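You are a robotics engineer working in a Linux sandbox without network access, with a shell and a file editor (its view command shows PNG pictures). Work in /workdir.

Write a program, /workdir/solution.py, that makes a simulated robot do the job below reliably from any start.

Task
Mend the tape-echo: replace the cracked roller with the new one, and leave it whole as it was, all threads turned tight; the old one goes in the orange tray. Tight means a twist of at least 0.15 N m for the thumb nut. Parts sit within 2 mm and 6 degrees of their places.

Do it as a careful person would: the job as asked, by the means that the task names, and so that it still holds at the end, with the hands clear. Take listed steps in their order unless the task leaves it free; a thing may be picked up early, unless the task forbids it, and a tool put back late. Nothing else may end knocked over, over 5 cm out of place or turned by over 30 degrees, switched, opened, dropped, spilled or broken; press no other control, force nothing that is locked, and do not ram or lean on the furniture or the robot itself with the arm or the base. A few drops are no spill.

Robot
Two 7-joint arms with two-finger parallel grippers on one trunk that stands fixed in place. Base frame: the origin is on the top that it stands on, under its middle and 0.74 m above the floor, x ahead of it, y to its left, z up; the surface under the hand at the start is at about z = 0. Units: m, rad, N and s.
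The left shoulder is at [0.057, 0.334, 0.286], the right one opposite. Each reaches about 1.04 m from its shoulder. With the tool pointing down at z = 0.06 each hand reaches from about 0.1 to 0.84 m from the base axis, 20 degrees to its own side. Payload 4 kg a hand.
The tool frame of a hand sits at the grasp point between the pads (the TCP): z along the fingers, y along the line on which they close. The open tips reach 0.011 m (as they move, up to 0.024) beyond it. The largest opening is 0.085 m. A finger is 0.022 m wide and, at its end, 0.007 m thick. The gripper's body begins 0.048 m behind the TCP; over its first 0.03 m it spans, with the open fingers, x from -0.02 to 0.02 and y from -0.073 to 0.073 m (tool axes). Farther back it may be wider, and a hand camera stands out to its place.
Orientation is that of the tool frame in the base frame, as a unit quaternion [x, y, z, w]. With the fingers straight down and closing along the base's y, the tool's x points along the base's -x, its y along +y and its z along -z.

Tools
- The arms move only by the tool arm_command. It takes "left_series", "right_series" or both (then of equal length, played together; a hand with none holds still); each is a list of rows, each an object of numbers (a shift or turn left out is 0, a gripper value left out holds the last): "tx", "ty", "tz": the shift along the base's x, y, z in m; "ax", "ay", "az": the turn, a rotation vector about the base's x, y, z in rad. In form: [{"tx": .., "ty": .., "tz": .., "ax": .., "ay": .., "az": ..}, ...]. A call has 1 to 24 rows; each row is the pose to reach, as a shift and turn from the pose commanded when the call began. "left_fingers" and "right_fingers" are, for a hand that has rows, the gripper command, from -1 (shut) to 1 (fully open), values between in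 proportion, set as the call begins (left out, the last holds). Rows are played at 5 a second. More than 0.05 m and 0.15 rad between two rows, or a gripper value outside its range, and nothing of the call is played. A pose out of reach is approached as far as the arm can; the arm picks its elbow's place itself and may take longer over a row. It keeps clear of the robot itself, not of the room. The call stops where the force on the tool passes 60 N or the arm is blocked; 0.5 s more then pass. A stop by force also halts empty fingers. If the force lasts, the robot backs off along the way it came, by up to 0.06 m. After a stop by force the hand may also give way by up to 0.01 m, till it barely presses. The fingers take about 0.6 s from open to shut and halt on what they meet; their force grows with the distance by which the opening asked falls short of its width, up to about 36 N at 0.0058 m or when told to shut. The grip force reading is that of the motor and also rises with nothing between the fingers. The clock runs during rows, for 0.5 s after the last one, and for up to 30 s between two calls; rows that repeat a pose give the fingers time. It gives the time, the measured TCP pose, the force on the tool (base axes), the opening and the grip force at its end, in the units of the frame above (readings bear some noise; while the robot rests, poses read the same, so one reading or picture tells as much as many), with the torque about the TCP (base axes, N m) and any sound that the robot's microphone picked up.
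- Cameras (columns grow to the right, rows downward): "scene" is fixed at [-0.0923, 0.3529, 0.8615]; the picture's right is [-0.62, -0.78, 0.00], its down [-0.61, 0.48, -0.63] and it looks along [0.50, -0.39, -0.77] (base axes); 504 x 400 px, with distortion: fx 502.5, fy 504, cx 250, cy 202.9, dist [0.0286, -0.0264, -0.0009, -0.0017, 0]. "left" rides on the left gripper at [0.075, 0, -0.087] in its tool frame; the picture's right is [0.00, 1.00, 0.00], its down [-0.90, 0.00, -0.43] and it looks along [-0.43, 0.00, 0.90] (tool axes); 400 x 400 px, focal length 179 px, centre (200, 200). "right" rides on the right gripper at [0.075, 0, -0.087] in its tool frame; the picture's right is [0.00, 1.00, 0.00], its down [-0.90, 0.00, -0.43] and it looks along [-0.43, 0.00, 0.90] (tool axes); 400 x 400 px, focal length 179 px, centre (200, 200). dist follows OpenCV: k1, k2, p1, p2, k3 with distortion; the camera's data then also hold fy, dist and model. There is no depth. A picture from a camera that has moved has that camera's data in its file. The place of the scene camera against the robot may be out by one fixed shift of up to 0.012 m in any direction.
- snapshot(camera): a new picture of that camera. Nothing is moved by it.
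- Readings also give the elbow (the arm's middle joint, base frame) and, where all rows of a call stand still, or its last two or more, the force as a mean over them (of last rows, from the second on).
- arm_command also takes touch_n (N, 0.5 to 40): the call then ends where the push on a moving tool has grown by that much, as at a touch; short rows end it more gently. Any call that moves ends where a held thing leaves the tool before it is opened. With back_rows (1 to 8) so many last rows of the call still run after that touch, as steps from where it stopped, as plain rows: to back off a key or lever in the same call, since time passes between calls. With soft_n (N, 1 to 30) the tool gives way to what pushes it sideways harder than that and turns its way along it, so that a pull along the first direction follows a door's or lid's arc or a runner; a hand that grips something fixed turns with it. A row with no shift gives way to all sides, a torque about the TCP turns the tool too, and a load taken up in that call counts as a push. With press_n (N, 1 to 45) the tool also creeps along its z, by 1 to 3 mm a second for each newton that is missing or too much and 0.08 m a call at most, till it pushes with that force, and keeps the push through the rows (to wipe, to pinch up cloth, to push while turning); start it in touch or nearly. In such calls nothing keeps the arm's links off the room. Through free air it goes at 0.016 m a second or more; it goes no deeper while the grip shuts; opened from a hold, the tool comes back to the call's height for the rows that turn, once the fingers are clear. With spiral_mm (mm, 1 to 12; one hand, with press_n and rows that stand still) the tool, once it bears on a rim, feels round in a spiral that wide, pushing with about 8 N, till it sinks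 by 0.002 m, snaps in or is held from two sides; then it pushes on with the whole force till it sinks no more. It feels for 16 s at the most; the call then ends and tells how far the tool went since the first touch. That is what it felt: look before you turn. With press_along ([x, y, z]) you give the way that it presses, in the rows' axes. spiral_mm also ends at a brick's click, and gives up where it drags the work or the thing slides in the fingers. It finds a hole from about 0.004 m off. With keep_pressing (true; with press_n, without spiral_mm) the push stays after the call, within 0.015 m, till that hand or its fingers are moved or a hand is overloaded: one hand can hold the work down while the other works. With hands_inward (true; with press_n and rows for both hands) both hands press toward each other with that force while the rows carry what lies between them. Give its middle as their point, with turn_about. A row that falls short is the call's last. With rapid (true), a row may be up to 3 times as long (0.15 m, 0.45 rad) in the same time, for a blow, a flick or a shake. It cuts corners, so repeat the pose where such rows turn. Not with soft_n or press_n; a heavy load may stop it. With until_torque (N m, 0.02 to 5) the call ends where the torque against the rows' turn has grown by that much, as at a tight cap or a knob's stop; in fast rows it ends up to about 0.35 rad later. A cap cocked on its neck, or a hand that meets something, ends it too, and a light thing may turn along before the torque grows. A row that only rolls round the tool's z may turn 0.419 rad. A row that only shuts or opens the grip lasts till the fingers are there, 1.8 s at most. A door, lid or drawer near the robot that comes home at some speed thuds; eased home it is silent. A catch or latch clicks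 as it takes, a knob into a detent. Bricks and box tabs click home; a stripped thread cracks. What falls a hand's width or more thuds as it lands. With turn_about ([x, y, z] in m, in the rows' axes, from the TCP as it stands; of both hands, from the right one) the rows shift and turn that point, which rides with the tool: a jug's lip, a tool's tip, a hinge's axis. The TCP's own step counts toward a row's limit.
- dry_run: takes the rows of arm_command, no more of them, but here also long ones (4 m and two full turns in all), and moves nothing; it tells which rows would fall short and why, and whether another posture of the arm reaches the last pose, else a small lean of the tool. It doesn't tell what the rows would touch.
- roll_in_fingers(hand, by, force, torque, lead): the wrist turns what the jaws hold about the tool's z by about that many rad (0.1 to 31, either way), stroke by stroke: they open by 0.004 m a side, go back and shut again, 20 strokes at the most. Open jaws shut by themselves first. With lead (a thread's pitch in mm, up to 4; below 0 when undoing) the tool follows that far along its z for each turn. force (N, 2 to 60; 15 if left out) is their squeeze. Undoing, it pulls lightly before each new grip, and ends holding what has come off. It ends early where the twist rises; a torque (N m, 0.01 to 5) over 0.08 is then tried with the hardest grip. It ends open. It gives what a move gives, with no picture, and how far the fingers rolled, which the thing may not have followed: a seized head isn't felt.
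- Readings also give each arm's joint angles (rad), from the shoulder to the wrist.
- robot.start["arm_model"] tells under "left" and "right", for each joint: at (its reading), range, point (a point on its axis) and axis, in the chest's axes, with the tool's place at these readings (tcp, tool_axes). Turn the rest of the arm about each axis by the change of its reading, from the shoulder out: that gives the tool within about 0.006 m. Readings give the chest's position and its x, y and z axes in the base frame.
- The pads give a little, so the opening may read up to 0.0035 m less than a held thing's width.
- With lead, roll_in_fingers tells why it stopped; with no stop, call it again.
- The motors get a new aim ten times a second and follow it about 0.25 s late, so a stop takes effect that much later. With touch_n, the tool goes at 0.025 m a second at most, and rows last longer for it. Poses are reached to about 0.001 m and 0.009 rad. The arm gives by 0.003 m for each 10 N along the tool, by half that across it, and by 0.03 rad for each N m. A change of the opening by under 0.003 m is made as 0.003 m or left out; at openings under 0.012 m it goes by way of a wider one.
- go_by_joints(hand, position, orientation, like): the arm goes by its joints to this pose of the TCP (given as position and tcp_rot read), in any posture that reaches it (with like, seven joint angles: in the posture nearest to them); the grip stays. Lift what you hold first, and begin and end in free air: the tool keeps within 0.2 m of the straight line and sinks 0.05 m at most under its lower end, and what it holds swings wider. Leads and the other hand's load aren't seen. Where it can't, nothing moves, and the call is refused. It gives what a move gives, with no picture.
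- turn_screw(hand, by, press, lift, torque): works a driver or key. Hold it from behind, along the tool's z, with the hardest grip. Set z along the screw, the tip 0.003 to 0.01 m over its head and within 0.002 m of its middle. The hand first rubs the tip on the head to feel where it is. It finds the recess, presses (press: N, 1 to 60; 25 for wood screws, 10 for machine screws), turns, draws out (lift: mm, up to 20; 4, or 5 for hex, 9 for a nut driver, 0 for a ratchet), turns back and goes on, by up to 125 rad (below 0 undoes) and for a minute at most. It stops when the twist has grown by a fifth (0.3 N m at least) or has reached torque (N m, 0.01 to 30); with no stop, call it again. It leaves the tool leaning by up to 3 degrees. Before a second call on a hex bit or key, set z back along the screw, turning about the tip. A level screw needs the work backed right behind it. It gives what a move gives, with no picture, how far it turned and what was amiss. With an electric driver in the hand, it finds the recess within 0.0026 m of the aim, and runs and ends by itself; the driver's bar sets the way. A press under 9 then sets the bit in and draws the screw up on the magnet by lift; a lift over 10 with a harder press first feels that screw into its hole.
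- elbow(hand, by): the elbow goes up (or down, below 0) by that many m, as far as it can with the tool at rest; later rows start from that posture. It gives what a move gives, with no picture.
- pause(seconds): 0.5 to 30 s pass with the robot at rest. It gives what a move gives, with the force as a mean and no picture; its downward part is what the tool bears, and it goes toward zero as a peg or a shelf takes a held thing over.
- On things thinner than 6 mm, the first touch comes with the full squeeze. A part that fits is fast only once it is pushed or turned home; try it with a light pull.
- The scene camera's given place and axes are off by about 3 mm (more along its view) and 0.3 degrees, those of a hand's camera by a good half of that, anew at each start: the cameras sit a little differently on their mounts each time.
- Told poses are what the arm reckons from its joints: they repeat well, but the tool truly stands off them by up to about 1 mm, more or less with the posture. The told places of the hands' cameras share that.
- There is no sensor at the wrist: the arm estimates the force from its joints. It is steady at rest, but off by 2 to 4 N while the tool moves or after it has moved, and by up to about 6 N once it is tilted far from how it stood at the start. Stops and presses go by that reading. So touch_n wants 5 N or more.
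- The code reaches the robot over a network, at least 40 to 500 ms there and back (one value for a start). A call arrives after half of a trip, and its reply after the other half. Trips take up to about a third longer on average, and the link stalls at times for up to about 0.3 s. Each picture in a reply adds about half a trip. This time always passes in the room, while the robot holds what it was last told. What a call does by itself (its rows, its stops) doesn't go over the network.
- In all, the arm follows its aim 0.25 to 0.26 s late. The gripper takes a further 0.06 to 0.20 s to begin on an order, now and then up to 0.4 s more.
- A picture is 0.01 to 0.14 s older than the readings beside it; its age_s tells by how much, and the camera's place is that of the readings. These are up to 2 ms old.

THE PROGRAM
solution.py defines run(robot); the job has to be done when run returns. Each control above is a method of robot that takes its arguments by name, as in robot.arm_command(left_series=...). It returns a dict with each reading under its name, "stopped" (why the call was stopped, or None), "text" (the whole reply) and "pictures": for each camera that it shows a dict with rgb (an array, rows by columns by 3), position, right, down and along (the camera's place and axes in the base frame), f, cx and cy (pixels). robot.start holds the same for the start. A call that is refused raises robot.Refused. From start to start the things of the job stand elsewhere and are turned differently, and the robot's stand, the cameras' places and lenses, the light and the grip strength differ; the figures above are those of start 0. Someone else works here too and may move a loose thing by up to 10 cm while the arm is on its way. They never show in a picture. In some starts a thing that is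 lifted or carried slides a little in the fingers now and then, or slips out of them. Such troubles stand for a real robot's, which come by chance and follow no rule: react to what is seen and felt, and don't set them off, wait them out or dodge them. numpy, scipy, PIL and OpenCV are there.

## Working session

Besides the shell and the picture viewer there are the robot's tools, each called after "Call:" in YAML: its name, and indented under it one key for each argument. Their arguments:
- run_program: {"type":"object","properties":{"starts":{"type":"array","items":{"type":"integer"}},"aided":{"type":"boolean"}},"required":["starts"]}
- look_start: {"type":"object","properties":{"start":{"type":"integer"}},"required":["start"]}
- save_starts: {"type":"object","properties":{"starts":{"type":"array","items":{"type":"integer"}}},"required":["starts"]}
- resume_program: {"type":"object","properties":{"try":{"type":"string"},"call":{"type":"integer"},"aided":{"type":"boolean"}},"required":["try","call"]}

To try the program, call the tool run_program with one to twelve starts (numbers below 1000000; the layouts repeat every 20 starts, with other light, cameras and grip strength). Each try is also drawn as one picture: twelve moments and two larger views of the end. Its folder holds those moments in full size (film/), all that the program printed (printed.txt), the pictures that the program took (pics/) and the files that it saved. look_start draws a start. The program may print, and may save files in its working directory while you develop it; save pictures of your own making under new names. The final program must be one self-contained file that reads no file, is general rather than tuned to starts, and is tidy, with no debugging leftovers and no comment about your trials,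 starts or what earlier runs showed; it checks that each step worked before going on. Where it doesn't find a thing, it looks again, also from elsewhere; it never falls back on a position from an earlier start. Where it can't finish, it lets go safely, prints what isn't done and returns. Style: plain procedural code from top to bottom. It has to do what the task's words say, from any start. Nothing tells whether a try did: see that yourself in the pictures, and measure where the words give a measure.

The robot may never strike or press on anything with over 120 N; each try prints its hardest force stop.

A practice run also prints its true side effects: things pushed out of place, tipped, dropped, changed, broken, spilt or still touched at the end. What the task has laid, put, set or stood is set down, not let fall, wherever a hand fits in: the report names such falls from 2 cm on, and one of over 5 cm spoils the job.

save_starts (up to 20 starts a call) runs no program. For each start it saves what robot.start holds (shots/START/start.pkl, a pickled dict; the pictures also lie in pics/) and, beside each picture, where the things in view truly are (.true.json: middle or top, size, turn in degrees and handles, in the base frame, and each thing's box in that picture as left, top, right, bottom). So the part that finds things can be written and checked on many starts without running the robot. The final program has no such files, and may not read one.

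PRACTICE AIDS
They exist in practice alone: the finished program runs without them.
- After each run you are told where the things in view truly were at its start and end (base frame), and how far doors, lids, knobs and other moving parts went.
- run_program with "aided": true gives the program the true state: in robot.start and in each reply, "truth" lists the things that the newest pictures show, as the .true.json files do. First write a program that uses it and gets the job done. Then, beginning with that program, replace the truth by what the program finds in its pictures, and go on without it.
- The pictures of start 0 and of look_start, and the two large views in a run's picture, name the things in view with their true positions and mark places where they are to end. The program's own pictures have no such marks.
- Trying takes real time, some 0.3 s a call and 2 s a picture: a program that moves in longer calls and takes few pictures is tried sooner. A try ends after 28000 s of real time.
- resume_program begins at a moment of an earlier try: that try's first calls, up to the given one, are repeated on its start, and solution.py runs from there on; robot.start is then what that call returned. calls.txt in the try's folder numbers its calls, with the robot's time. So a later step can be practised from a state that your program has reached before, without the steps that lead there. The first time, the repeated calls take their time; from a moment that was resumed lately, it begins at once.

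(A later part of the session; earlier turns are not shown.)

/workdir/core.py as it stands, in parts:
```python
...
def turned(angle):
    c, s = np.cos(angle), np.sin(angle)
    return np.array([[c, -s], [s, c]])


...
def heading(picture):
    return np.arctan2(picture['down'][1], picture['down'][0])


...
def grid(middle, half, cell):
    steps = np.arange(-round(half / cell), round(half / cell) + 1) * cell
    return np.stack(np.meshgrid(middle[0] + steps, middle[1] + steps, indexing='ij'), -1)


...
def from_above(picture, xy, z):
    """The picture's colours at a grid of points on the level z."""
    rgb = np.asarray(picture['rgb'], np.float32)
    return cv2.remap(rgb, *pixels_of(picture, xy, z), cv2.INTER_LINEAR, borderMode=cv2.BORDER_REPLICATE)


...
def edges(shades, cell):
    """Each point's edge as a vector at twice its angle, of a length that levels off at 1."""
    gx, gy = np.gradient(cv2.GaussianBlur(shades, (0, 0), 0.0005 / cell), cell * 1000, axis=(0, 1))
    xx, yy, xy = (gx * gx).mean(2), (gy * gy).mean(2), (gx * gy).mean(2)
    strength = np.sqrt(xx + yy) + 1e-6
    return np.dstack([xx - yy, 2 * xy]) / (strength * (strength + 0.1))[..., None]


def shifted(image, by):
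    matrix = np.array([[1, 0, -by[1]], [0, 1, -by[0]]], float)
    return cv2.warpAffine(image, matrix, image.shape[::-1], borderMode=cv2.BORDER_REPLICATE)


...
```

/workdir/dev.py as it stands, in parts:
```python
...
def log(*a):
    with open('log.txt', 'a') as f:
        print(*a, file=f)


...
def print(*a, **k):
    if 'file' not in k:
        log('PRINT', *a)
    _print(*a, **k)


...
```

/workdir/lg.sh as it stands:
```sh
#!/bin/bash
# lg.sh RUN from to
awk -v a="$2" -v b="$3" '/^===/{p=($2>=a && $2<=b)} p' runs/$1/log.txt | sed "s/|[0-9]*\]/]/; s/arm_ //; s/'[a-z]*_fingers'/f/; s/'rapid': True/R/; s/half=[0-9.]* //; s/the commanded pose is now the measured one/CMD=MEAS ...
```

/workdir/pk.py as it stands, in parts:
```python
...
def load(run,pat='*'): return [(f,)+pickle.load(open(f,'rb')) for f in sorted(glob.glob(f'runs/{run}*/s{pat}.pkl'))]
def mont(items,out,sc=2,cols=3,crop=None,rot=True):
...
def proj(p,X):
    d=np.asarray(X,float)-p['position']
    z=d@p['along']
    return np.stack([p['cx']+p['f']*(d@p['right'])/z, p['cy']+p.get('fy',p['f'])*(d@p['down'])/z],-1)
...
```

```bash
cd /workdir; cat pk.py; cat > t15.py <<'E'
import glob, pickle, numpy as np
from pk import mont
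rows=[]
for f in sorted(glob.glob('runs/016_*/s*.pkl')):
    p,T,st=pickle.load(open(f,'rb'))
    for t in T or []:
        if t['name'] in('thumb nut','spindle cap','head cover') and t['tilt']>10:
            d=np.linalg.norm(np.array(t['centre'])[:2]-p['position'][:2]-0.075*np.array([np.cos(np.arctan2(p['down'][1],p['down'][0])),np.sin(np.arctan2(p['down'][1],p['down'][0]))]))
            if d<(0.03 if t['name']!='head cover' else 0.08): rows.append((f,t['name'],t['tilt'],np.round(t['centre'],3).tolist(),round(d,3),round(p['position'][2],3)))
for r in rows: print(r)
E
python3 t15.py | sed 's/runs\/016_start//' | cut -c1-120
```

```text
import pickle,glob,numpy as np
from PIL import Image, ImageDraw
def load(run,pat='*'): return [(f,)+pickle.load(open(f,'rb')) for f in sorted(glob.glob(f'runs/{run}*/s{pat}.pkl'))]
def mont(items,out,sc=2,cols=3,crop=None,rot=True):
    ims=[]
    for name,rgb in items:
        im=Image.fromarray(np.ascontiguousarray(rgb))
        if rot: im=im.rotate(180)
        if crop: im=im.crop(crop)
        im=im.resize((int(im.width*sc),int(im.height*sc)),Image.BICUBIC)
        ImageDraw.Draw(im).text((3,3),name,fill=(255,255,0)); ims.append(im)
    w=max(i.width for i in ims); h=max(i.height for i in ims)
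    W=Image.new('RGB',(w*cols,h*((len(ims)+cols-1)//cols)))
    for k,i in enumerate(ims): W.paste(i,((k%cols)*w,(k//cols)*h))
    W.save(out)
import cv2
def proj(p,X):
    d=np.asarray(X,float)-p['position']
    z=d@p['along']
    return np.stack([p['cx']+p['f']*(d@p['right'])/z, p['cy']+p.get('fy',p['f'])*(d@p['down'])/z],-1)
def rect(p,c,z,half,res,off=-0.5):
    xs=np.arange(half[0],-half[0],-res); ys=np.arange(half[1],-half[1],-res)
    X=np.stack(np.broadcast_arrays(c[0]+xs[:,None],c[1]+ys[None,:],z),-1)
    uv=(proj(p,X)+off).astype(np.float32)
    return cv2.remap(p['rgb'],uv[...,0],uv[...,1],cv2.INTER_CUBIC)
def grid(im,half,res,step=0.01):
    im=im.copy()
    for x in np.arange(-0.2,0.2,step):
        for y in np.arange(-0.2,0.2,step):
            cv2.circle(im,(int(round((half[1]-y)/res)),int(round((half[0]-x)/res))),1 if abs(x)+abs(y)>1e-6 else 3,(0,255,255),-1)
    return im
('41/s010.pkl', 'thumb nut', 180, [0.195, -0.113, 0.066], np.float64(0.013), np.float64(0.203))
('41/s011.pkl', 'thumb nut', 180, [0.195, -0.113, 0.066], np.float64(0.002), np.float64(0.204))
('41/s012.pkl', 'thumb nut', 180, [0.195, -0.113, 0.066], np.float64(0.001), np.float64(0.203))
('41/s065.pkl', 'thumb nut', 180, [0.208, -0.111, 0.066], np.float64(0.001), np.float64(0.203))
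('41/s066.pkl', 'thumb nut', 180, [0.208, -0.111, 0.066], np.float64(0.002), np.float64(0.203))
('41/s067.pkl', 'thumb nut', 180, [0.245, -0.114, 0.105], np.float64(0.007), np.float64(0.242))
('41/s068.pkl', 'thumb nut', 180, [0.245, -0.114, 0.105], np.float64(0.002), np.float64(0.242))
('41/s069.pkl', 'thumb nut', 180, [0.21, -0.116, 0.066], np.float64(0.002), np.float64(0.203))
('41/s070.pkl', 'thumb nut', 180, [0.21, -0.116, 0.066], np.float64(0.001), np.float64(0.202))
('41/s071.pkl', 'thumb nut', 180, [0.21, -0.116, 0.066], np.float64(0.001), np.float64(0.204))
('43/s010.pkl', 'thumb nut', 34, [0.252, -0.018, 0.107], np.float64(0.01), np.float64(0.244))
('43/s011.pkl', 'thumb nut', 34, [0.252, -0.018, 0.107], np.float64(0.002), np.float64(0.243))
('44/s065.pkl', 'thumb nut', 35, [0.283, -0.037, 0.068], np.float64(0.002), np.float64(0.205))
('44/s066.pkl', 'thumb nut', 35, [0.283, -0.037, 0.068], np.float64(0.004), np.float64(0.205))
('44/s067.pkl', 'thumb nut', 35, [0.283, -0.037, 0.068], np.float64(0.003), np.float64(0.204))
('44/s068.pkl', 'thumb nut', 35, [0.283, -0.037, 0.068], np.float64(0.003), np.float64(0.205))
('44/s069.pkl', 'thumb nut', 35, [0.283, -0.037, 0.068], np.float64(0.004), np.float64(0.205))
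('44/s070.pkl', 'thumb nut', 35, [0.283, -0.037, 0.068], np.float64(0.004), np.float64(0.205))
('44/s071.pkl', 'thumb nut', 35, [0.283, -0.037, 0.068], np.float64(0.002), np.float64(0.205))
('44/s072.pkl', 'thumb nut', 35, [0.283, -0.037, 0.068], np.float64(0.003), np.float64(0.205))
('46/s073.pkl', 'thumb nut', 180, [0.267, 0.162, 0.066], np.float64(0.001), np.float64(0.202))
('46/s074.pkl', 'thumb nut', 180, [0.267, 0.162, 0.066], np.float64(0.0), np.float64(0.201))
('46/s075.pkl', 'thumb nut', 180, [0.267, 0.162, 0.066], np.float64(0.001), np.float64(0.201))
('46/s076.pkl', 'thumb nut', 180, [0.258, 0.154, 0.066], np.float64(0.001), np.float64(0.2))
('46/s077.pkl', 'thumb nut', 180, [0.258, 0.154, 0.066], np.float64(0.001), np.float64(0.201))
('46/s078.pkl', 'thumb nut', 180, [0.258, 0.149, 0.066], np.float64(0.001), np.float64(0.201))
('46/s079.pkl', 'thumb nut', 180, [0.258, 0.149, 0.066], np.float64(0.001), np.float64(0.201))
('46/s084.pkl', 'thumb nut', 90, [0.261, 0.022, 0.071], np.float64(0.02), np.float64(0.201))
('47/s010.pkl', 'thumb nut', 180, [0.3, 0.123, 0.105], np.float64(0.001), np.float64(0.243))
('47/s011.pkl', 'thumb nut', 180, [0.3, 0.123, 0.105], np.float64(0.002), np.float64(0.243))
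('47/s054.pkl', 'head cover', 22, [0.305, 0.042, 0.087], np.float64(0.029), np.float64(0.245))
('47/s055.pkl', 'head cover', 22, [0.305, 0.042, 0.087], np.float64(0.054), np.float64(0.255))
('47/s056.pkl', 'head cover', 22, [0.305, 0.042, 0.087], np.float64(0.005), np.float64(0.245))
('47/s057.pkl', 'head cover', 22, [0.305, 0.042, 0.087], np.float64(0.007), np.float64(0.245))
('49/s018.pkl', 'head cover', 17, [0.253, -0.034, 0.091], np.float64(0.046), np.float64(0.244))
('49/s019.pkl', 'head cover', 17, [0.253, -0.034, 0.091], np.float64(0.051), np.float64(0.256))
('49/s021.pkl', 'head cover', 17, [0.253, -0.034, 0.091], np.float64(0.055), np.float64(0.255))
('49/s023.pkl', 'head cover', 17, [0.253, -0.034, 0.091], np.float64(0.051), np.float64(0.256))
('50/s010.pkl', 'thumb nut', 180, [0.242, 0.15, 0.066], np.float64(0.002), np.float64(0.205))
('50/s011.pkl', 'thumb nut', 180, [0.242, 0.15, 0.066], np.float64(0.003), np.float64(0.205))
('50/s014.pkl', 'thumb nut', 180, [0.248, -0.008, 0.066], np.float64(0.022), np.float64(0.205))
('50/s016.pkl', 'thumb nut', 180, [0.248, -0.008, 0.066], np.float64(0.002), np.float64(0.205))
('50/s017.pkl', 'thumb nut', 180, [0.248, -0.008, 0.066], np.float64(0.002), np.float64(0.205))
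('50/s060.pkl', 'thumb nut', 180, [0.258, 0.15, 0.066], np.float64(0.002), np.float64(0.205))
('50/s061.pkl', 'thumb nut', 180, [0.258, 0.15, 0.066], np.float64(0.001), np.float64(0.205))
('50/s062.pkl', 'thumb nut', 180, [0.259, 0.154, 0.066], np.float64(0.001), np.float64(0.205))
('50/s063.pkl', 'thumb nut', 180, [0.259, 0.154, 0.066], np.float64(0.001), np.float64(0.205))
('50/s064.pkl', 'thumb nut', 180, [0.267, 0.156, 0.066], np.float64(0.007), np.float64(0.205))
('50/s065.pkl', 'thumb nut', 180, [0.267, 0.156, 0.066], np.float64(0.0), np.float64(0.205))
('50/s066.pkl', 'thumb nut', 180, [0.259, 0.155, 0.066], np.float64(0.001), np.float64(0.205))
('50/s067.pkl', 'thumb nut', 180, [0.259, 0.155, 0.066], np.float64(0.002), np.float64(0.205))
('50/s068.pkl', 'thumb nut', 180, [0.26, -0.01, 0.066], np.float64(0.0), np.float64(0.205))
('50/s069.pkl', 'thumb nut', 180, [0.26, -0.01, 0.066], np.float64(0.001), np.float64(0.205))
('50/s070.pkl', 'thumb nut', 177, [0.29, -0.009, 0.104], np.float64(0.014), np.float64(0.244))
('50/s071.pkl', 'thumb nut', 177, [0.29, -0.009, 0.104], np.float64(0.001), np.float64(0.244))
('50/s072.pkl', 'thumb nut', 180, [0.261, -0.01, 0.066], np.float64(0.003), np.float64(0.204))
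('50/s073.pkl', 'thumb nut', 180, [0.261, -0.01, 0.066], np.float64(0.002), np.float64(0.204))
('50/s074.pkl', 'thumb nut', 180, [0.259, -0.011, 0.066], np.float64(0.001), np.float64(0.204))
('50/s075.pkl', 'thumb nut', 180, [0.259, -0.011, 0.066], np.float64(0.001), np.float64(0.205))
('51/s016.pkl', 'head cover', 28, [0.251, 0.059, 0.068], np.float64(0.064), np.float64(0.196))
('51/s017.pkl', 'head cover', 28, [0.251, 0.059, 0.068], np.float64(0.078), np.float64(0.257))
('51/s018.pkl', 'head cover', 28, [0.251, 0.059, 0.068], np.float64(0.064), np.float64(0.256))
('51/s021.pkl', 'head cover', 28, [0.251, 0.059, 0.068], np.float64(0.078), np.float64(0.256))
('52/s008.pkl', 'thumb nut', 32, [0.3, 0.149, 0.107], np.float64(0.011), np.float64(0.245))
('52/s009.pkl', 'thumb nut', 32, [0.3, 0.149, 0.107], np.float64(0.002), np.float64(0.244))
('52/s022.pkl', 'spindle cap', 21, [0.304, 0.026, 0.089], np.float64(0.002), np.float64(0.224))
('52/s023.pkl', 'spindle cap', 21, [0.304, 0.026, 0.089], np.float64(0.003), np.float64(0.224))
('52/s061.pkl', 'head cover', 172, [0.307, -0.156, 0.041], np.float64(0.076), np.float64(0.259))
('52/s065.pkl', 'head cover', 172, [0.307, -0.156, 0.041], np.float64(0.074), np.float64(0.258))
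('53/s008.pkl', 'thumb nut', 180, [0.212, 0.109, 0.066], np.float64(0.01), np.float64(0.202))
('53/s009.pkl', 'thumb nut', 180, [0.212, 0.109, 0.066], np.float64(0.0), np.float64(0.202))
('53/s010.pkl', 'thumb nut', 180, [0.212, 0.109, 0.066], np.float64(0.002), np.float64(0.202))
('53/s011.pkl', 'thumb nut', 180, [0.212, 0.109, 0.066], np.float64(0.001), np.float64(0.202))
('53/s051.pkl', 'spindle cap', 180, [0.209, -0.023, 0.064], np.float64(0.002), np.float64(0.196))
('53/s052.pkl', 'spindle cap', 180, [0.209, -0.023, 0.064], np.float64(0.001), np.float64(0.196))
('53/s053.pkl', 'spindle cap', 180, [0.207, -0.017, 0.064], np.float64(0.001), np.float64(0.197))
('53/s054.pkl', 'spindle cap', 180, [0.207, -0.017, 0.064], np.float64(0.003), np.float64(0.196))
('53/s055.pkl', 'spindle cap', 180, [0.207, -0.017, 0.064], np.float64(0.002), np.float64(0.197))
('53/s056.pkl', 'spindle cap', 180, [0.207, -0.017, 0.064], np.float64(0.002), np.float64(0.197))
('53/s061.pkl', 'thumb nut', 180, [0.209, 0.109, 0.066], np.float64(0.001), np.float64(0.201))
('53/s062.pkl', 'thumb nut', 180, [0.209, 0.109, 0.066], np.float64(0.001), np.float64(0.201))
('53/s063.pkl', 'thumb nut', 177, [0.24, 0.104, 0.104], np.float64(0.01), np.float64(0.24))
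('53/s064.pkl', 'thumb nut', 177, [0.24, 0.104, 0.104], np.float64(0.002), np.float64(0.24))
('53/s065.pkl', 'thumb nut', 180, [0.209, 0.103, 0.066], np.float64(0.002), np.float64(0.202))
('53/s066.pkl', 'thumb nut', 180, [0.209, 0.103, 0.066], np.float64(0.002), np.float64(0.202))
('53/s067.pkl', 'thumb nut', 180, [0.208, 0.103, 0.066], np.float64(0.001), np.float64(0.201))
('53/s068.pkl', 'thumb nut', 180, [0.208, 0.103, 0.066], np.float64(0.0), np.float64(0.201))
```

```bash
cd /workdir; cat > t16.py <<'E'
import pickle, numpy as np
from pk import mont, proj
it=[]
for f,name,tl in [('41/s011','thumb nut',180),('41/s068','thumb nut',180),('50/s011','thumb nut',180),('53/s064','thumb nut',177),('43/s011','thumb nut',34),('44/s065','thumb nut',35),('44/s069','thumb nut',35),('52/s009','thumb nut',32),('46/s084','thumb nut',90),('40/s012','thumb nut',0),('53/s052','spindle cap',180),('52/s023','spindle cap',21)]:
    p,T,st=pickle.load(open('runs/016_start'+f+'.pkl','rb'))
    c=[t for t in T if t['name']==name and t['tilt']==tl]
    c=min(c,key=lambda t:np.linalg.norm(np.array(t['centre'])-p['position']))
    u,v=proj(p,c['centre']); u=int(u);v=int(v)
    im=np.pad(np.asarray(p['rgb']),((40,40),(40,40),(0,0)))[v:v+80,u:u+80]
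    it.append((f'{f} {tl} yaw{c["yaw"]}',im))
mont(it,'v/drop1.png',4,4)
it=[]
for f in ['47/s054','47/s056','49/s019','51/s017','52/s061','49/s018']:
    p,T,st=pickle.load(open('runs/016_start'+f+'.pkl','rb')); it.append((f,p['rgb']))
mont(it,'v/drop2.png',1.1,3)
E
python3 t16.py
```

```text
(no output)
```

View /workdir/v/drop1.png

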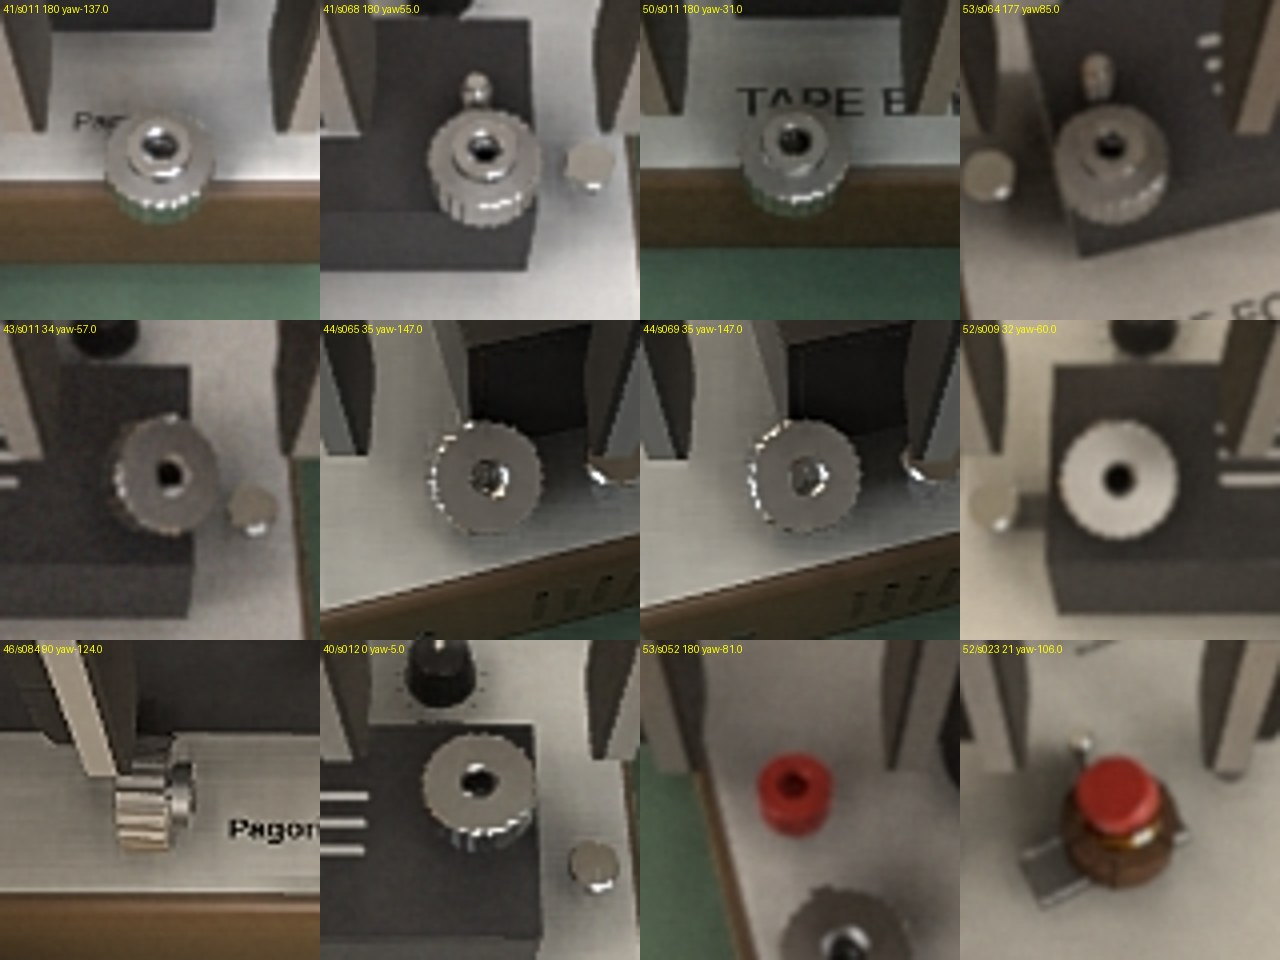

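View /workdir/v/drop2.png

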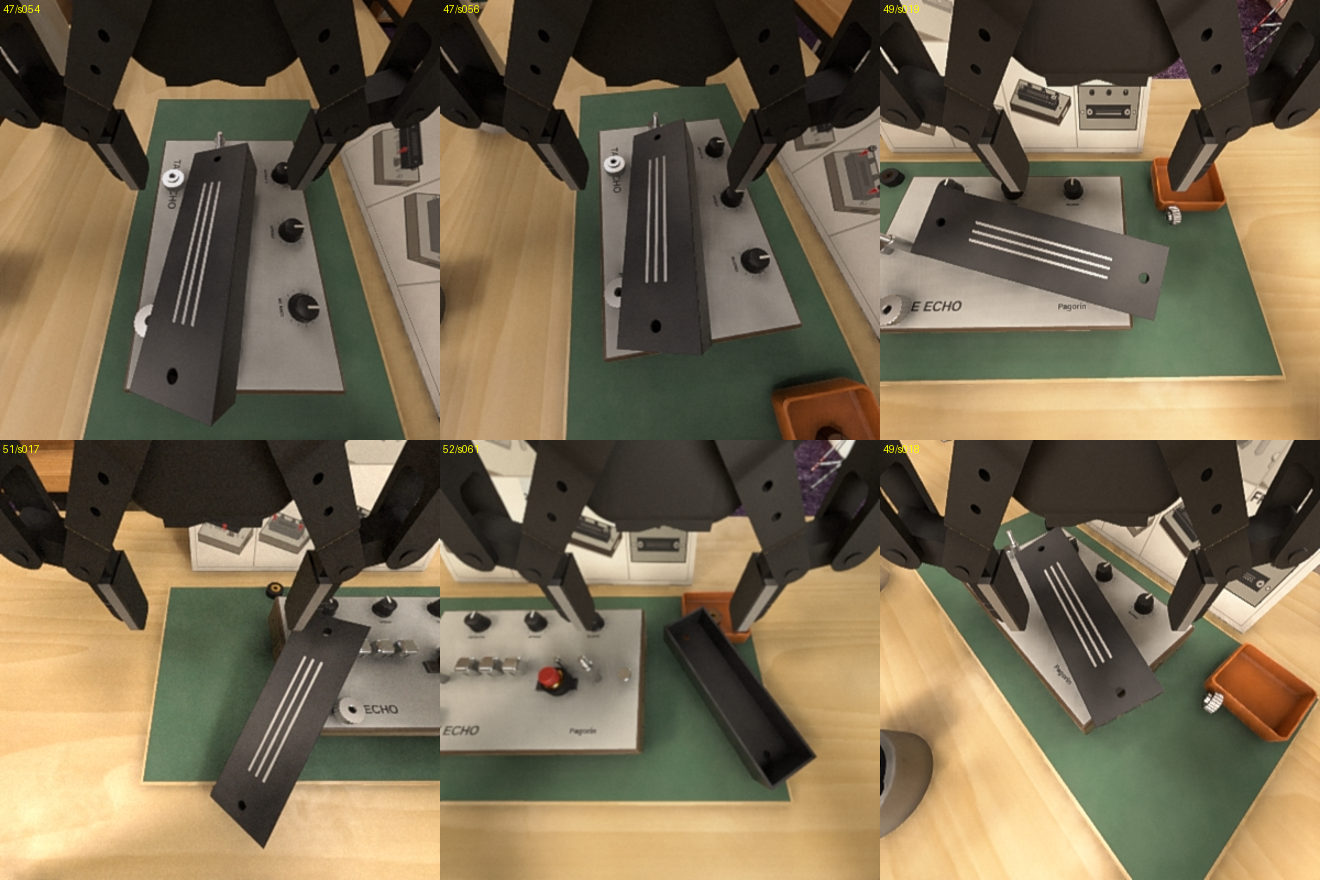

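```bash
cd /workdir; ./lg.sh 016_start44 15 15 190 | awk '/DROP/{p=1} p' | head -36; echo; ./lg.sh 016_start43 4 4 190 | awk '/DROP/{p=1} p' | sed -n 8,24p;  echo; ./lg.sh 016_start46 15 15 190 | awk '/DROP/{p=1} p' | sed -n 1,24p
```

```text
DROP right nut screw the right nut on [ 0.286 -0.011  0.148] echo [ 0.324  0.069 -0.007]
397 [697.8] l n2 [0.2967,-0.0105,0.1478] y=177.0 l=0.2 F=[-1.1,-0.2,0.1] g=0.0296 ff=0.0 {f: -0.3,R} 
398 [699.3] l n3 [0.2968,-0.0112,0.1482] y=176.6 l=0.2 F=[-0.6,-0.6,0.3] g=0.0 ff=29.1 {f: -1} 
   LANDED scene [('thumb nut',[-0.011,0.084,0.105],0,-17.0),('thumb nut',[-0.041,-0.106,0.068],35,-147.0)]
   LANDED left [('thumb nut',[-0.011,0.084,0.105],0,-17.0),('thumb nut',[-0.041,-0.106,0.068],35,-147.0)]
PRINT Mishap: the right nut slipped out of the fingers.
399 [701.3] l n2 [0.2968,-0.0112,0.1481] y=176.6 l=0.2 F=[-0.6,-0.6,0.3] g=0.012 ff=0.2 {f: -0.72} 
400 [702.2] l n1 [0.2965,-0.011,0.1494] y=176.6 l=0.2 F=[-0.6,-1.2,0.3] g=0.012 ff=0.2  
=== 15 screw the right nut on (after call 400)
401 [703.1] l n1 [0.2966,-0.0109,0.1573] y=176.6 l=0.4 F=[0.9,0.3,-0.9] g=0.012 ff=0.0  
402 [706.4] l n9 [0.297,-0.011,0.1572] y=-15.4 l=0.3 F=[0.3,0.5,-1.5] g=0.04 ff=0.0 {R,f: -0.07} 
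   SEE s063 right nut -> None [None,None,None] err=None true=([0.283,-0.037,0.068],35) 0.1s
404 [707.7] l n1 [0.2966,-0.0111,0.1698] y=-15.2 l=0.2 F=[-0.1,0.5,-1.5] g=0.04 ff=0.1  
405 [708.8] l n2 [0.3365,-0.0112,0.17] y=0.1 l=0.3 F=[-1.0,0.2,-0.1] g=0.0853 ff=0.1 {f: 1.0} 
   SEE s064 right nut -> [0.2835,-0.0386,0.059,0.0] [None,None,None,0.32,None,None] err=[0.5,-1.6] true=([0.283,-0.037,0.068],35) 2.7s
407 [713.5] l n4 [0.2836,-0.0388,0.1501] y=74.8 l=0.3 F=[0.2,-0.1,-1.2] g=0.0396 ff=0.1 {R,f: -0.07} 
408 [714.3] l n1 [0.2834,-0.0392,0.1177] y=74.6 l=0.5 F=[-0.1,0.4,-0.8] g=0.0396 ff=0.1 {f: -0.07} 
   SEE s065 right nut -> [0.2843,-0.039,0.059,0.0] [0.4,None] err=[1.3,-2.0] true=([0.283,-0.037,0.068],35) 0.1s
410 [715.6] l n1 [0.284,-0.0397,0.1178] y=74.6 l=0.2 F=[-0.4,0.4,-1.3] g=0.0396 ff=0.0 {f: -0.07} 
   SEE s066 right nut -> [0.2851,-0.039,0.059,0.0] [0.43,None] err=[2.1,-2.0] true=([0.283,-0.037,0.068],35) 0.1s
412 [717.4] l n1 [0.2843,-0.0389,0.105] y=74.6 l=0.2 F=[0.5,0.1,0.2] g=0.0356 ff=0.0 {f: -0.16} 
413 [719.5] l n6 [0.2857,-0.0386,0.0955] y=74.7 l=0.6 F=[-1.6,1.0,0.0] g=0.0356 ff=0.1 {'touch_n': 10} ["stopped in row 6 (left hand): the force on the tool changed by as much as was asked; 
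PRINT Mishap: the fingers met something over the right nut.
414 [720.8] l n3 [0.2846,-0.0386,0.1498] y=74.3 l=0.2 F=[-0.3,0.2,-1.5] g=0.0356 ff=0.0  
=== 15 screw the right nut on (after call 414)
415 [722.2] l n1 [0.2844,-0.0393,0.1175] y=74.6 l=0.3 F=[-0.3,1.7,-1.3] g=0.0396 ff=0.0 {f: -0.07} 
   SEE s067 right nut -> [0.2855,-0.0394,0.059,0.0] [0.4,None,None] err=[2.5,-2.4] true=([0.283,-0.037,0.068],35) 0.1s
417 [723.5] l n1 [0.2854,-0.0399,0.1172] y=74.6 l=0.2 F=[-0.5,-0.2,-1.0] g=0.0396 ff=0.0 {f: -0.07} 
   SEE s068 right nut -> [0.2835,-0.0406,0.059,0.0] [0.43,None,None] err=[0.5,-3.6] true=([0.283,-0.037,0.068],35) 0.1s
419 [724.8] l n1 [0.2833,-0.0404,0.1175] y=74.6 l=0.2 F=[0.5,-0.1,-1.3] g=0.0396 ff=0.1 {f: -0.07} 
   SEE s069 right nut -> [0.2851,-0.039,0.059,0.0] [None,0.39,None] err=[2.1,-2.0] true=([0.283,-0.037,0.068],35) 0.1s
421 [726.1] l n1 [0.2847,-0.0396,0.1182] y=74.6 l=0.3 F=[-0.1,0.5,-0.8] g=0.0396 ff=0.1 {f: -0.07} 
   SEE s070 right nut -> [0.2851,-0.039,0.059,0.0] [0.44,None,None] err=[2.1,-2.0] true=([0.283,-0.037,0.068],35) 0.1s
423 [728.0] l n1 [0.2852,-0.0388,0.1047] y=74.6 l=0.4 F=[0.7,0.0,-1.3] g=0.0356 ff=0.0 {f: -0.16} 
424 [729.7] l n5 [0.2856,-0.039,0.096] y=74.5 l=0.1 F=[-0.4,0.1,0.7] g=0.0356 ff=0.0 {'touch_n': 10} ["stopped in row 5 (left hand): the force on the tool changed by as much as was asked; th
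PRINT Mishap: the fingers met something over the right nut.

72 [233.1] l n1 [0.2437,-0.0117,0.1579] y=159.3 l=0.4 F=[-0.9,0.8,-0.8] g=0.0119 ff=0.0  
=== 4 take the right nut off (after call 72)
73 [235.9] l n7 [0.2439,-0.0113,0.1569] y=0.6 l=0.3 F=[-0.3,-2.1,-0.4] g=0.0401 ff=0.0 {R,f: -0.07} 
   SEE s010 right nut -> [0.2497,-0.0197,0.098,0.0] [None,0.46,None] err=[-2.3,-1.7] true=([0.252,-0.018,0.107],34) 0.1s
75 [237.7] l n1 [0.2497,-0.0192,0.1567] y=0.1 l=0.1 F=[-1.5,0.0,-0.9] g=0.0401 ff=0.0 {f: -0.07} 
   SEE s011 right nut -> [0.2501,-0.0197,0.098,0.0] [None,0.48,None] err=[-1.9,-1.7] true=([0.252,-0.018,0.107],34) 0.1s
77 [239.8] l n1 [0.25,-0.0194,0.1438] y=0.1 l=0.2 F=[0.2,0.5,0.5] g=0.036 ff=0.0 {f: -0.16} 
78 [241.6] l n5 [0.2501,-0.0191,0.1239] y=0.1 l=0.4 F=[0.2,1.0,-0.3] g=0.036 ff=0.1 {'touch_n': 10} 
79 [243.2] l n2 [0.2502,-0.0191,0.1241] y=0.1 l=0.4 F=[0.3,0.8,-0.2] g=0.0255 ff=33.5 {f: -1.0} 
80 [244.6] l n3 [0.2495,-0.0194,0.152] y=0.1 l=0.2 F=[-0.7,0.6,-1.1] g=0.0255 ff=33.1  
81 [245.6] l n1 [0.2086,-0.0194,0.1478] y=0.1 l=0.2 F=[0.1,-0.4,-4.0] g=0.0255 ff=33.0  
82 [246.7] l n1 [0.2081,-0.0197,0.1029] y=0.1 l=0.1 F=[-1.1,-0.2,1.4] g=0.0255 ff=32.3  
83 [248.8] l n7 [0.2086,-0.0199,0.0852] y=0.1 l=0.5 F=[0.4,0.5,1.5] g=0.0255 ff=33.0 {'touch_n': 7} ["stopped in row 7 (left hand): the force on the tool changed by as much as was asked; the
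84 [250.2] l n2 [0.2087,-0.0199,0.0851] y=0.1 l=0.5 F=[0.8,0.2,0.8] g=0.036 ff=0.1 {f: -0.16} 
85 [251.2] l n1 [0.2087,-0.0199,0.1153] y=0.1 l=0.2 F=[-0.4,0.4,-2.0] g=0.036 ff=0.1  

DROP right nut screw the right nut on [ 0.259 -0.01   0.1  ] echo [0.324 0.069 0.005]
498 [711.5] l n2 [0.2589,-0.0094,0.1132] y=0.2 l=0.2 F=[0.2,-1.7,-0.3] g=0.0295 ff=0.1 {f: -0.3} 
499 [712.9] l n3 [0.2589,-0.0094,0.1131] y=0.2 l=0.2 F=[0.2,-1.6,-0.3] g=0.0 ff=26.7 {f: -1} 
   LANDED scene [('thumb nut',[-0.066,0.08,0.066],180,167.0),('thumb nut',[-0.064,-0.066,0.066],0,-90.0)]
   LANDED left [('thumb nut',[-0.066,0.08,0.066],180,167.0),('thumb nut',[-0.064,-0.066,0.066],0,-90.0)]
PRINT Mishap: the right nut slipped out of the fingers.
500 [714.7] l n2 [0.2588,-0.0094,0.1131] y=0.2 l=0.2 F=[0.2,-1.7,-0.4] g=0.0121 ff=0.1 {f: -0.72} 
501 [715.7] l n2 [0.2589,-0.0094,0.15] y=0.2 l=0.4 F=[1.8,-0.8,-0.3] g=0.0121 ff=0.1  
=== 15 screw the right nut on (after call 501)
502 [717.0] l n1 [0.2592,-0.0095,0.1174] y=0.2 l=0.2 F=[1.6,-2.0,-0.4] g=0.04 ff=0.1 {f: -0.07} 
   SEE s082 right nut -> [0.2597,0.003,0.059,0.0] [None,0.61] err=[-0.3,0.0] true=([0.26,0.003,0.066],0) 0.1s
504 [718.1] l n1 [0.2593,-0.0099,0.1499] y=0.2 l=0.3 F=[0.5,-0.6,0.6] g=0.04 ff=0.2  
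505 [718.9] l n1 [0.2596,0.003,0.1503] y=0.2 l=0.2 F=[-0.1,-0.1,1.8] g=0.04 ff=0.1 {f: -0.07} 
506 [719.7] l n1 [0.2597,0.0026,0.1174] y=0.2 l=0.3 F=[-1.5,-0.7,-1.3] g=0.04 ff=0.1 {f: -0.07} 
   SEE s083 right nut -> [0.2597,0.003,0.059,0.0] [0.62] err=[-0.3,0.0] true=([0.26,0.003,0.066],0) 0.0s
508 [721.3] l n1 [0.2599,0.003,0.1049] y=0.3 l=0.2 F=[2.3,-0.5,2.7] g=0.036 ff=0.0 {f: -0.16} 
509 [722.9] l n5 [0.2594,0.003,0.0844] y=0.2 l=0.2 F=[-0.1,-2.7,-0.1] g=0.036 ff=0.0 {'touch_n': 10} 
510 [724.3] l n2 [0.2594,0.0032,0.0853] y=0.3 l=0.3 F=[0.1,-1.4,0.9] g=0.0239 ff=32.7 {f: -1.0} 
511 [725.5] l n3 [0.2597,0.0031,0.1133] y=0.2 l=0.3 F=[0.6,-1.5,0.0] g=0.0239 ff=32.4  
512 [726.3] l n1 [0.2604,0.003,0.1483] y=0.3 l=0.3 F=[0.3,-0.2,0.0] g=0.0239 ff=0.3  
513 [726.9] l n11 [0.2598,0.0029,0.1477] y=3.8 l=0.4 F=[-0.2,-1.5,-0.4] g=0.0 ff=26.2 {R} ['stopped in row 1 (left hand): the held thing left the tool; CMD=MEAS']
PRINT Mishap: the right nut slipped out of the fingers.
514 [728.3] l n2 [0.2597,0.0027,0.1476] y=3.8 l=0.4 F=[0.3,-1.1,-1.3] g=0.0121 ff=0.0 {f: -0.72} 
515 [729.1] l n1 [0.26,0.0023,0.1501] y=3.8 l=0.3 F=[0.3,0.9,-2.0] g=0.0121 ff=0.0  
```

```bash
cd /workdir; python3 -c "
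import pickle,glob
s=pickle.load(open(sorted(glob.glob('shots/*/start.pkl'))[0],'rb'))
import pprint; pprint.pprint(s['arm_model']['left'],width=160)
"; cat mock2.py | head -80
```

```text
{'at': [-0.58661, 0.44855, -1.12644, 1.44566, 0.40439, 1.49749, 2.61293],
 'axis': [[0.0, 0.0, -1.0],
          [-0.5535, 0.8328, 0.0],
          [0.3612, 0.2401, 0.901],
          [0.4395, 0.8084, -0.3916],
          [0.861, -0.5033, -0.0726],
          [0.5047, 0.8633, 0.0008],
          [0.0009, 0.0004, -1.0]],
 'point': [[0.06, 0.33, -0.1283],
           [0.057, 0.3345, 0.0],
           [0.1295, 0.3903, 0.1896],
           [0.2027, 0.4357, 0.3817],
           [0.3793, 0.3256, 0.369],
           [0.4705, 0.2721, 0.3613],
           [0.4705, 0.272, 0.1939]],
 'range': [[-3.05433, 3.05433], [-2.19911, 2.19911], [-3.05433, 3.05433], [0.03491, 2.53073], [-3.05433, 3.05433], [-2.04204, 2.04204], [-3.05433, 3.05433]],
 'slides': [False, False, False, False, False, False, False],
 'tcp': [0.4706, 0.2721, 0.0518],
 'tool_axes': [[-1.0, 0.0004, -0.0009], [0.0004, 1.0, 0.0004], [0.0009, 0.0004, -1.0]]}
"""Kinematic fake with true places instead of vision: checks control flow, reach and row limits."""
import sys, pickle, json, os, numpy as np, importlib.util, tempfile
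from scipy.spatial.transform import Rotation as Rot
class Refused(Exception): pass
W = {'thumb nut': .024, 'new roller': .028, 'cracked roller': .028, 'brass spacer': .018, 'spindle cap': .0155, 'head cover': .056}
class Mock:
    Refused = Refused
    def __init__(s, k):
        s.start = pickle.load(open(f'/workdir/shots/{k}/start.pkl', 'rb'))
        s.T = json.load(open(f'/workdir/shots/{k}/pics/000_scene.true.json'))['things']
        s.st = dict(s.start); s.st['text'] = ''; s.st['stopped'] = None; s.n = 0
        s.st['left_joint angles'] = list(s.st['left_joint angles']); s.st['right_joint angles'] = list(s.st['right_joint angles'])
        e = [t for t in s.T if t['name'] == 'tape echo'][0]['centre']; s.e = np.array(e[:2]).round(3)
        g = lambda n: np.array([t for t in s.T if t['name'] == n][0]['centre'][:2])
        try: nr = g('new roller')
        except IndexError: nr = s.e + [0.1, 0.18]
        sp = s.e + [-.0185, -.045]
        s.P = {'cover': [*(s.e + [-.012, 0]), .06, np.pi / 2], 'left nut': [*(s.e + [-.012, .082]), .098, 0], 'right nut': [*(s.e + [-.012, -.082]), .098, 0],
               'tray': [*(s.e + [.095, -.225]), .009, 0], 'new roller': [*nr, .009, 0], 'old roller': [*sp, .064, 0], 'spacer': [*sp, .076, 0], 'cap': [*sp, .082, 0]}
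        s.P = {k: np.array(v, float) for k, v in s.P.items()}; s.held = None; s.thread = {'left nut': 38.2, 'right nut': 38.2}
    def arm_command(s, **kw):
        s.n += 1; s.st = dict(s.st); n = 0; s.st['stopped'] = None; s.st['text'] = ''
        for h, sg in (('left', 1), ('right', -1)):
            rows = kw.get(h + '_series')
            if not rows: continue
            n = len(rows); assert 1 <= n <= 24
            A = np.array([[0] * 6] + [[r.get(k, 0) for k in ('tx', 'ty', 'tz', 'ax', 'ay', 'az')] for r in rows]); D = np.diff(A, axis=0)
            mm = 3 if kw.get('rapid') else 1
            for d in D:
                assert np.linalg.norm(d[:3]) <= 0.05 * mm, d
                assert np.linalg.norm(d[3:]) <= 0.15 * mm or (np.linalg.norm(d[:5]) < 0.001 and abs(d[5]) <= 0.419), d
            p0 = np.array(s.st[h + '_position']); p = p0 + A[-1, :3]
            if h + '_fingers' in kw:
                f = kw[h + '_fingers']; assert -1 <= f <= 1
                gap = (f + 1) / 2 * 0.085
                if gap > 0:
                    if s.held: s.P[s.held][2] = p0[2] - m.PARTS[s.held]['grip']
                    s.held = None
                else:
                    c = [k for k in s.P if k != 'tray' and np.hypot(*(s.P[k][:2] - p0[:2])) < 0.005 and abs(s.P[k][2] + m.PARTS[k]['grip'] - p0[2]) < 0.0035]
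                    s.held = c[0] if c else None
                    if s.held: gap = m.PARTS[s.held]['width'] - 0.0004
                s.st[h + '_finger_gap'] = gap
            if s.held in s.thread and s.P[s.held][2] < 0.1045 and s.P[s.held][2] > 0.09 and abs(s.P[s.held][0] - s.e[0] + .012) < 0.002 and np.hypot(*A[-1, :2]) < 0.002:
                s.thread[s.held] = max(0, s.thread[s.held] - A[-1, 5])
                if s.thread[s.held] > 0: p[2] = 0.104 - s.thread[s.held] / 6283 + 0.026; s.st['stopped'] = 'touch' if 'touch_n' in kw else None
            if 'touch_n' in kw and s.held:
                fl = float(m.floor_at(p[:2], s.held))
                for k, v in m.job['seats'].items():
                    if k == s.held and np.hypot(*(v[:2] - p[:2])) < 0.003: fl = 0.104 if 'nut' in k else v[2]
                if p[2] < fl + m.PARTS[s.held]['grip'] and A[-1, 2] < 0: p[2] = fl + m.PARTS[s.held]['grip']; s.st['stopped'] = 'touch'; s.st['text'] = 'snap'
            if 'touch_n' in kw and not s.held and s.st[h + '_finger_gap'] == 0 and p[2] < 0.136: p[2] = 0.136 if abs(p[1] - s.e[1]) > 0.05 else 0.122; s.st['stopped'] = 'touch'
            s.st[h + '_position'] = list(p)
            if s.held: s.P[s.held] = np.array([p[0], p[1], p[2] - m.PARTS[s.held]['grip'], s.P[s.held][3] + A[-1, 5]])
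            for u in np.linspace(0.1, 1, 10):
                d = np.linalg.norm(p0 + u * (p - p0) + [0, 0, 0.31] - np.array([0.057, 0.334 * sg, 0.286]))
                if not 0.265 < d < 0.71: print('!!!! REACH', s.n, h, p.round(3), round(d, 3), u); break
            s.st[h + '_tcp_rot'] = list((Rot.from_rotvec(A[-1, 3:]) * Rot.from_quat(s.st[h + '_tcp_rot'])).as_quat())
            q = list(s.st[h + '_joint angles']); q[6] = round(q[6] - sg * A[-1, 5], 3); s.st[h + '_joint angles'] = q
        s.st['clock'] += 0.7 + 0.2 * n
        return s.st
    def go_by_joints(s, hand, position, orientation, like):
        s.st = dict(s.st); s.st[hand + '_position'] = position; s.st[hand + '_tcp_rot'] = orientation; s.st[hand + '_joint angles'] = like; return s.st
    def roll_in_fingers(s, hand, **k):
        s.st = dict(s.st); s.st['stopped'] = 'the twist at the wrist rose to the torque asked for'; s.st['clock'] += 11; s.st[hand + '_finger_gap'] = 0.032
        p = s.st[hand + '_position']; s.st[hand + '_position'] = [p[0], p[1], 0.124]; s.held = None
        for k in s.thread:
            if np.hypot(*(s.P[k][:2] - p[:2])) < 0.003: s.P[k][2] = 0.098
        return s.st
    def snapshot(s, camera):
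        p = dict(s.start['pictures'][camera]); R = Rot.from_quat(s.st[camera + '_tcp_rot'])
        p.update(position=np.array(s.st[camera + '_position']) + R.apply([.075, 0, -.087]), right=R.apply([0, 1, 0]), down=R.apply([-.9, 0, -.43]), along=R.apply([-.43, 0, .9]))
        return dict(pictures={camera: p}, stopped=None, text='')
spec = importlib.util.spec_from_file_location('sol', '/workdir/solution.py'); m = importlib.util.module_from_spec(spec); spec.loader.exec_module(m)
os.chdir(tempfile.mkdtemp())
r = Mock(int(sys.argv[1]))
def see(picture, name, near, half):
    p = r.P[name].copy()
    if np.abs(p[:2] - near[:2]).max() < half: 
        p[2] = m.floor_at(p[:2], name); return p
```

```bash
cd /workdir; cat > t17.py <<'E'
import glob, pickle, numpy as np, importlib.util
spec = importlib.util.spec_from_file_location('c', 'core.py'); c = importlib.util.module_from_spec(spec); spec.loader.exec_module(c)
def ring(p, xy0, z, r, half=0.004):
    cell=0.0004; xy=c.grid(xy0,half+0.012,cell)
    top=c.edges(np.log(c.from_above(p,xy,z)+8),cell); s=0
    for a in np.arange(32)*np.pi/16:
        s=s+c.shifted(top@np.float32(c.turned(2*a)[:,0]),c.turned(a)[:,0]*r/cell)/32
    return s*(np.abs(xy-xy0[:2]).max(2)<=half)
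res={}
for f in sorted(glob.glob('runs/01[456]_*/s*.pkl')):
    p,T,st=pickle.load(open(f,'rb'))
    if 'nut' not in (st['step'] or ''): continue
    h=c.heading(p); tcp=p['position'][:2]+0.075*np.array([np.cos(h),np.sin(h)])
    for t in T or []:
        if t['name']=='thumb nut' and np.linalg.norm(np.array(t['centre'][:2])-tcp)<0.005 and p['position'][2]-t['centre'][2]<0.15:
            z=t['centre'][2]+0.007
            v=[ring(p,np.array(t['centre']),z,r).max() for r in (0.0035,0.006,0.0065,0.007,0.0075)]
            res.setdefault(int(round(t['tilt']/30)*30),[]).append(v)
for k,v in res.items():
    v=np.array(v); print(k,len(v)); print('  min',v.min(0).round(2),'med',np.median(v,0).round(2),'max',v.max(0).round(2))
E
python3 t17.py
```

```text
0 229
  min [0.39 0.16 0.15 0.15 0.16] med [0.64 0.21 0.21 0.25 0.31] max [0.81 0.3  0.36 0.37 0.38]
180 45
  min [0.44 0.3  0.3  0.29 0.24] med [0.65 0.41 0.42 0.4  0.38] max [0.77 0.51 0.54 0.58 0.54]
30 10
  min [0.23 0.22 0.25 0.22 0.22] med [0.46 0.25 0.27 0.25 0.26] max [0.82 0.29 0.31 0.31 0.35]
```

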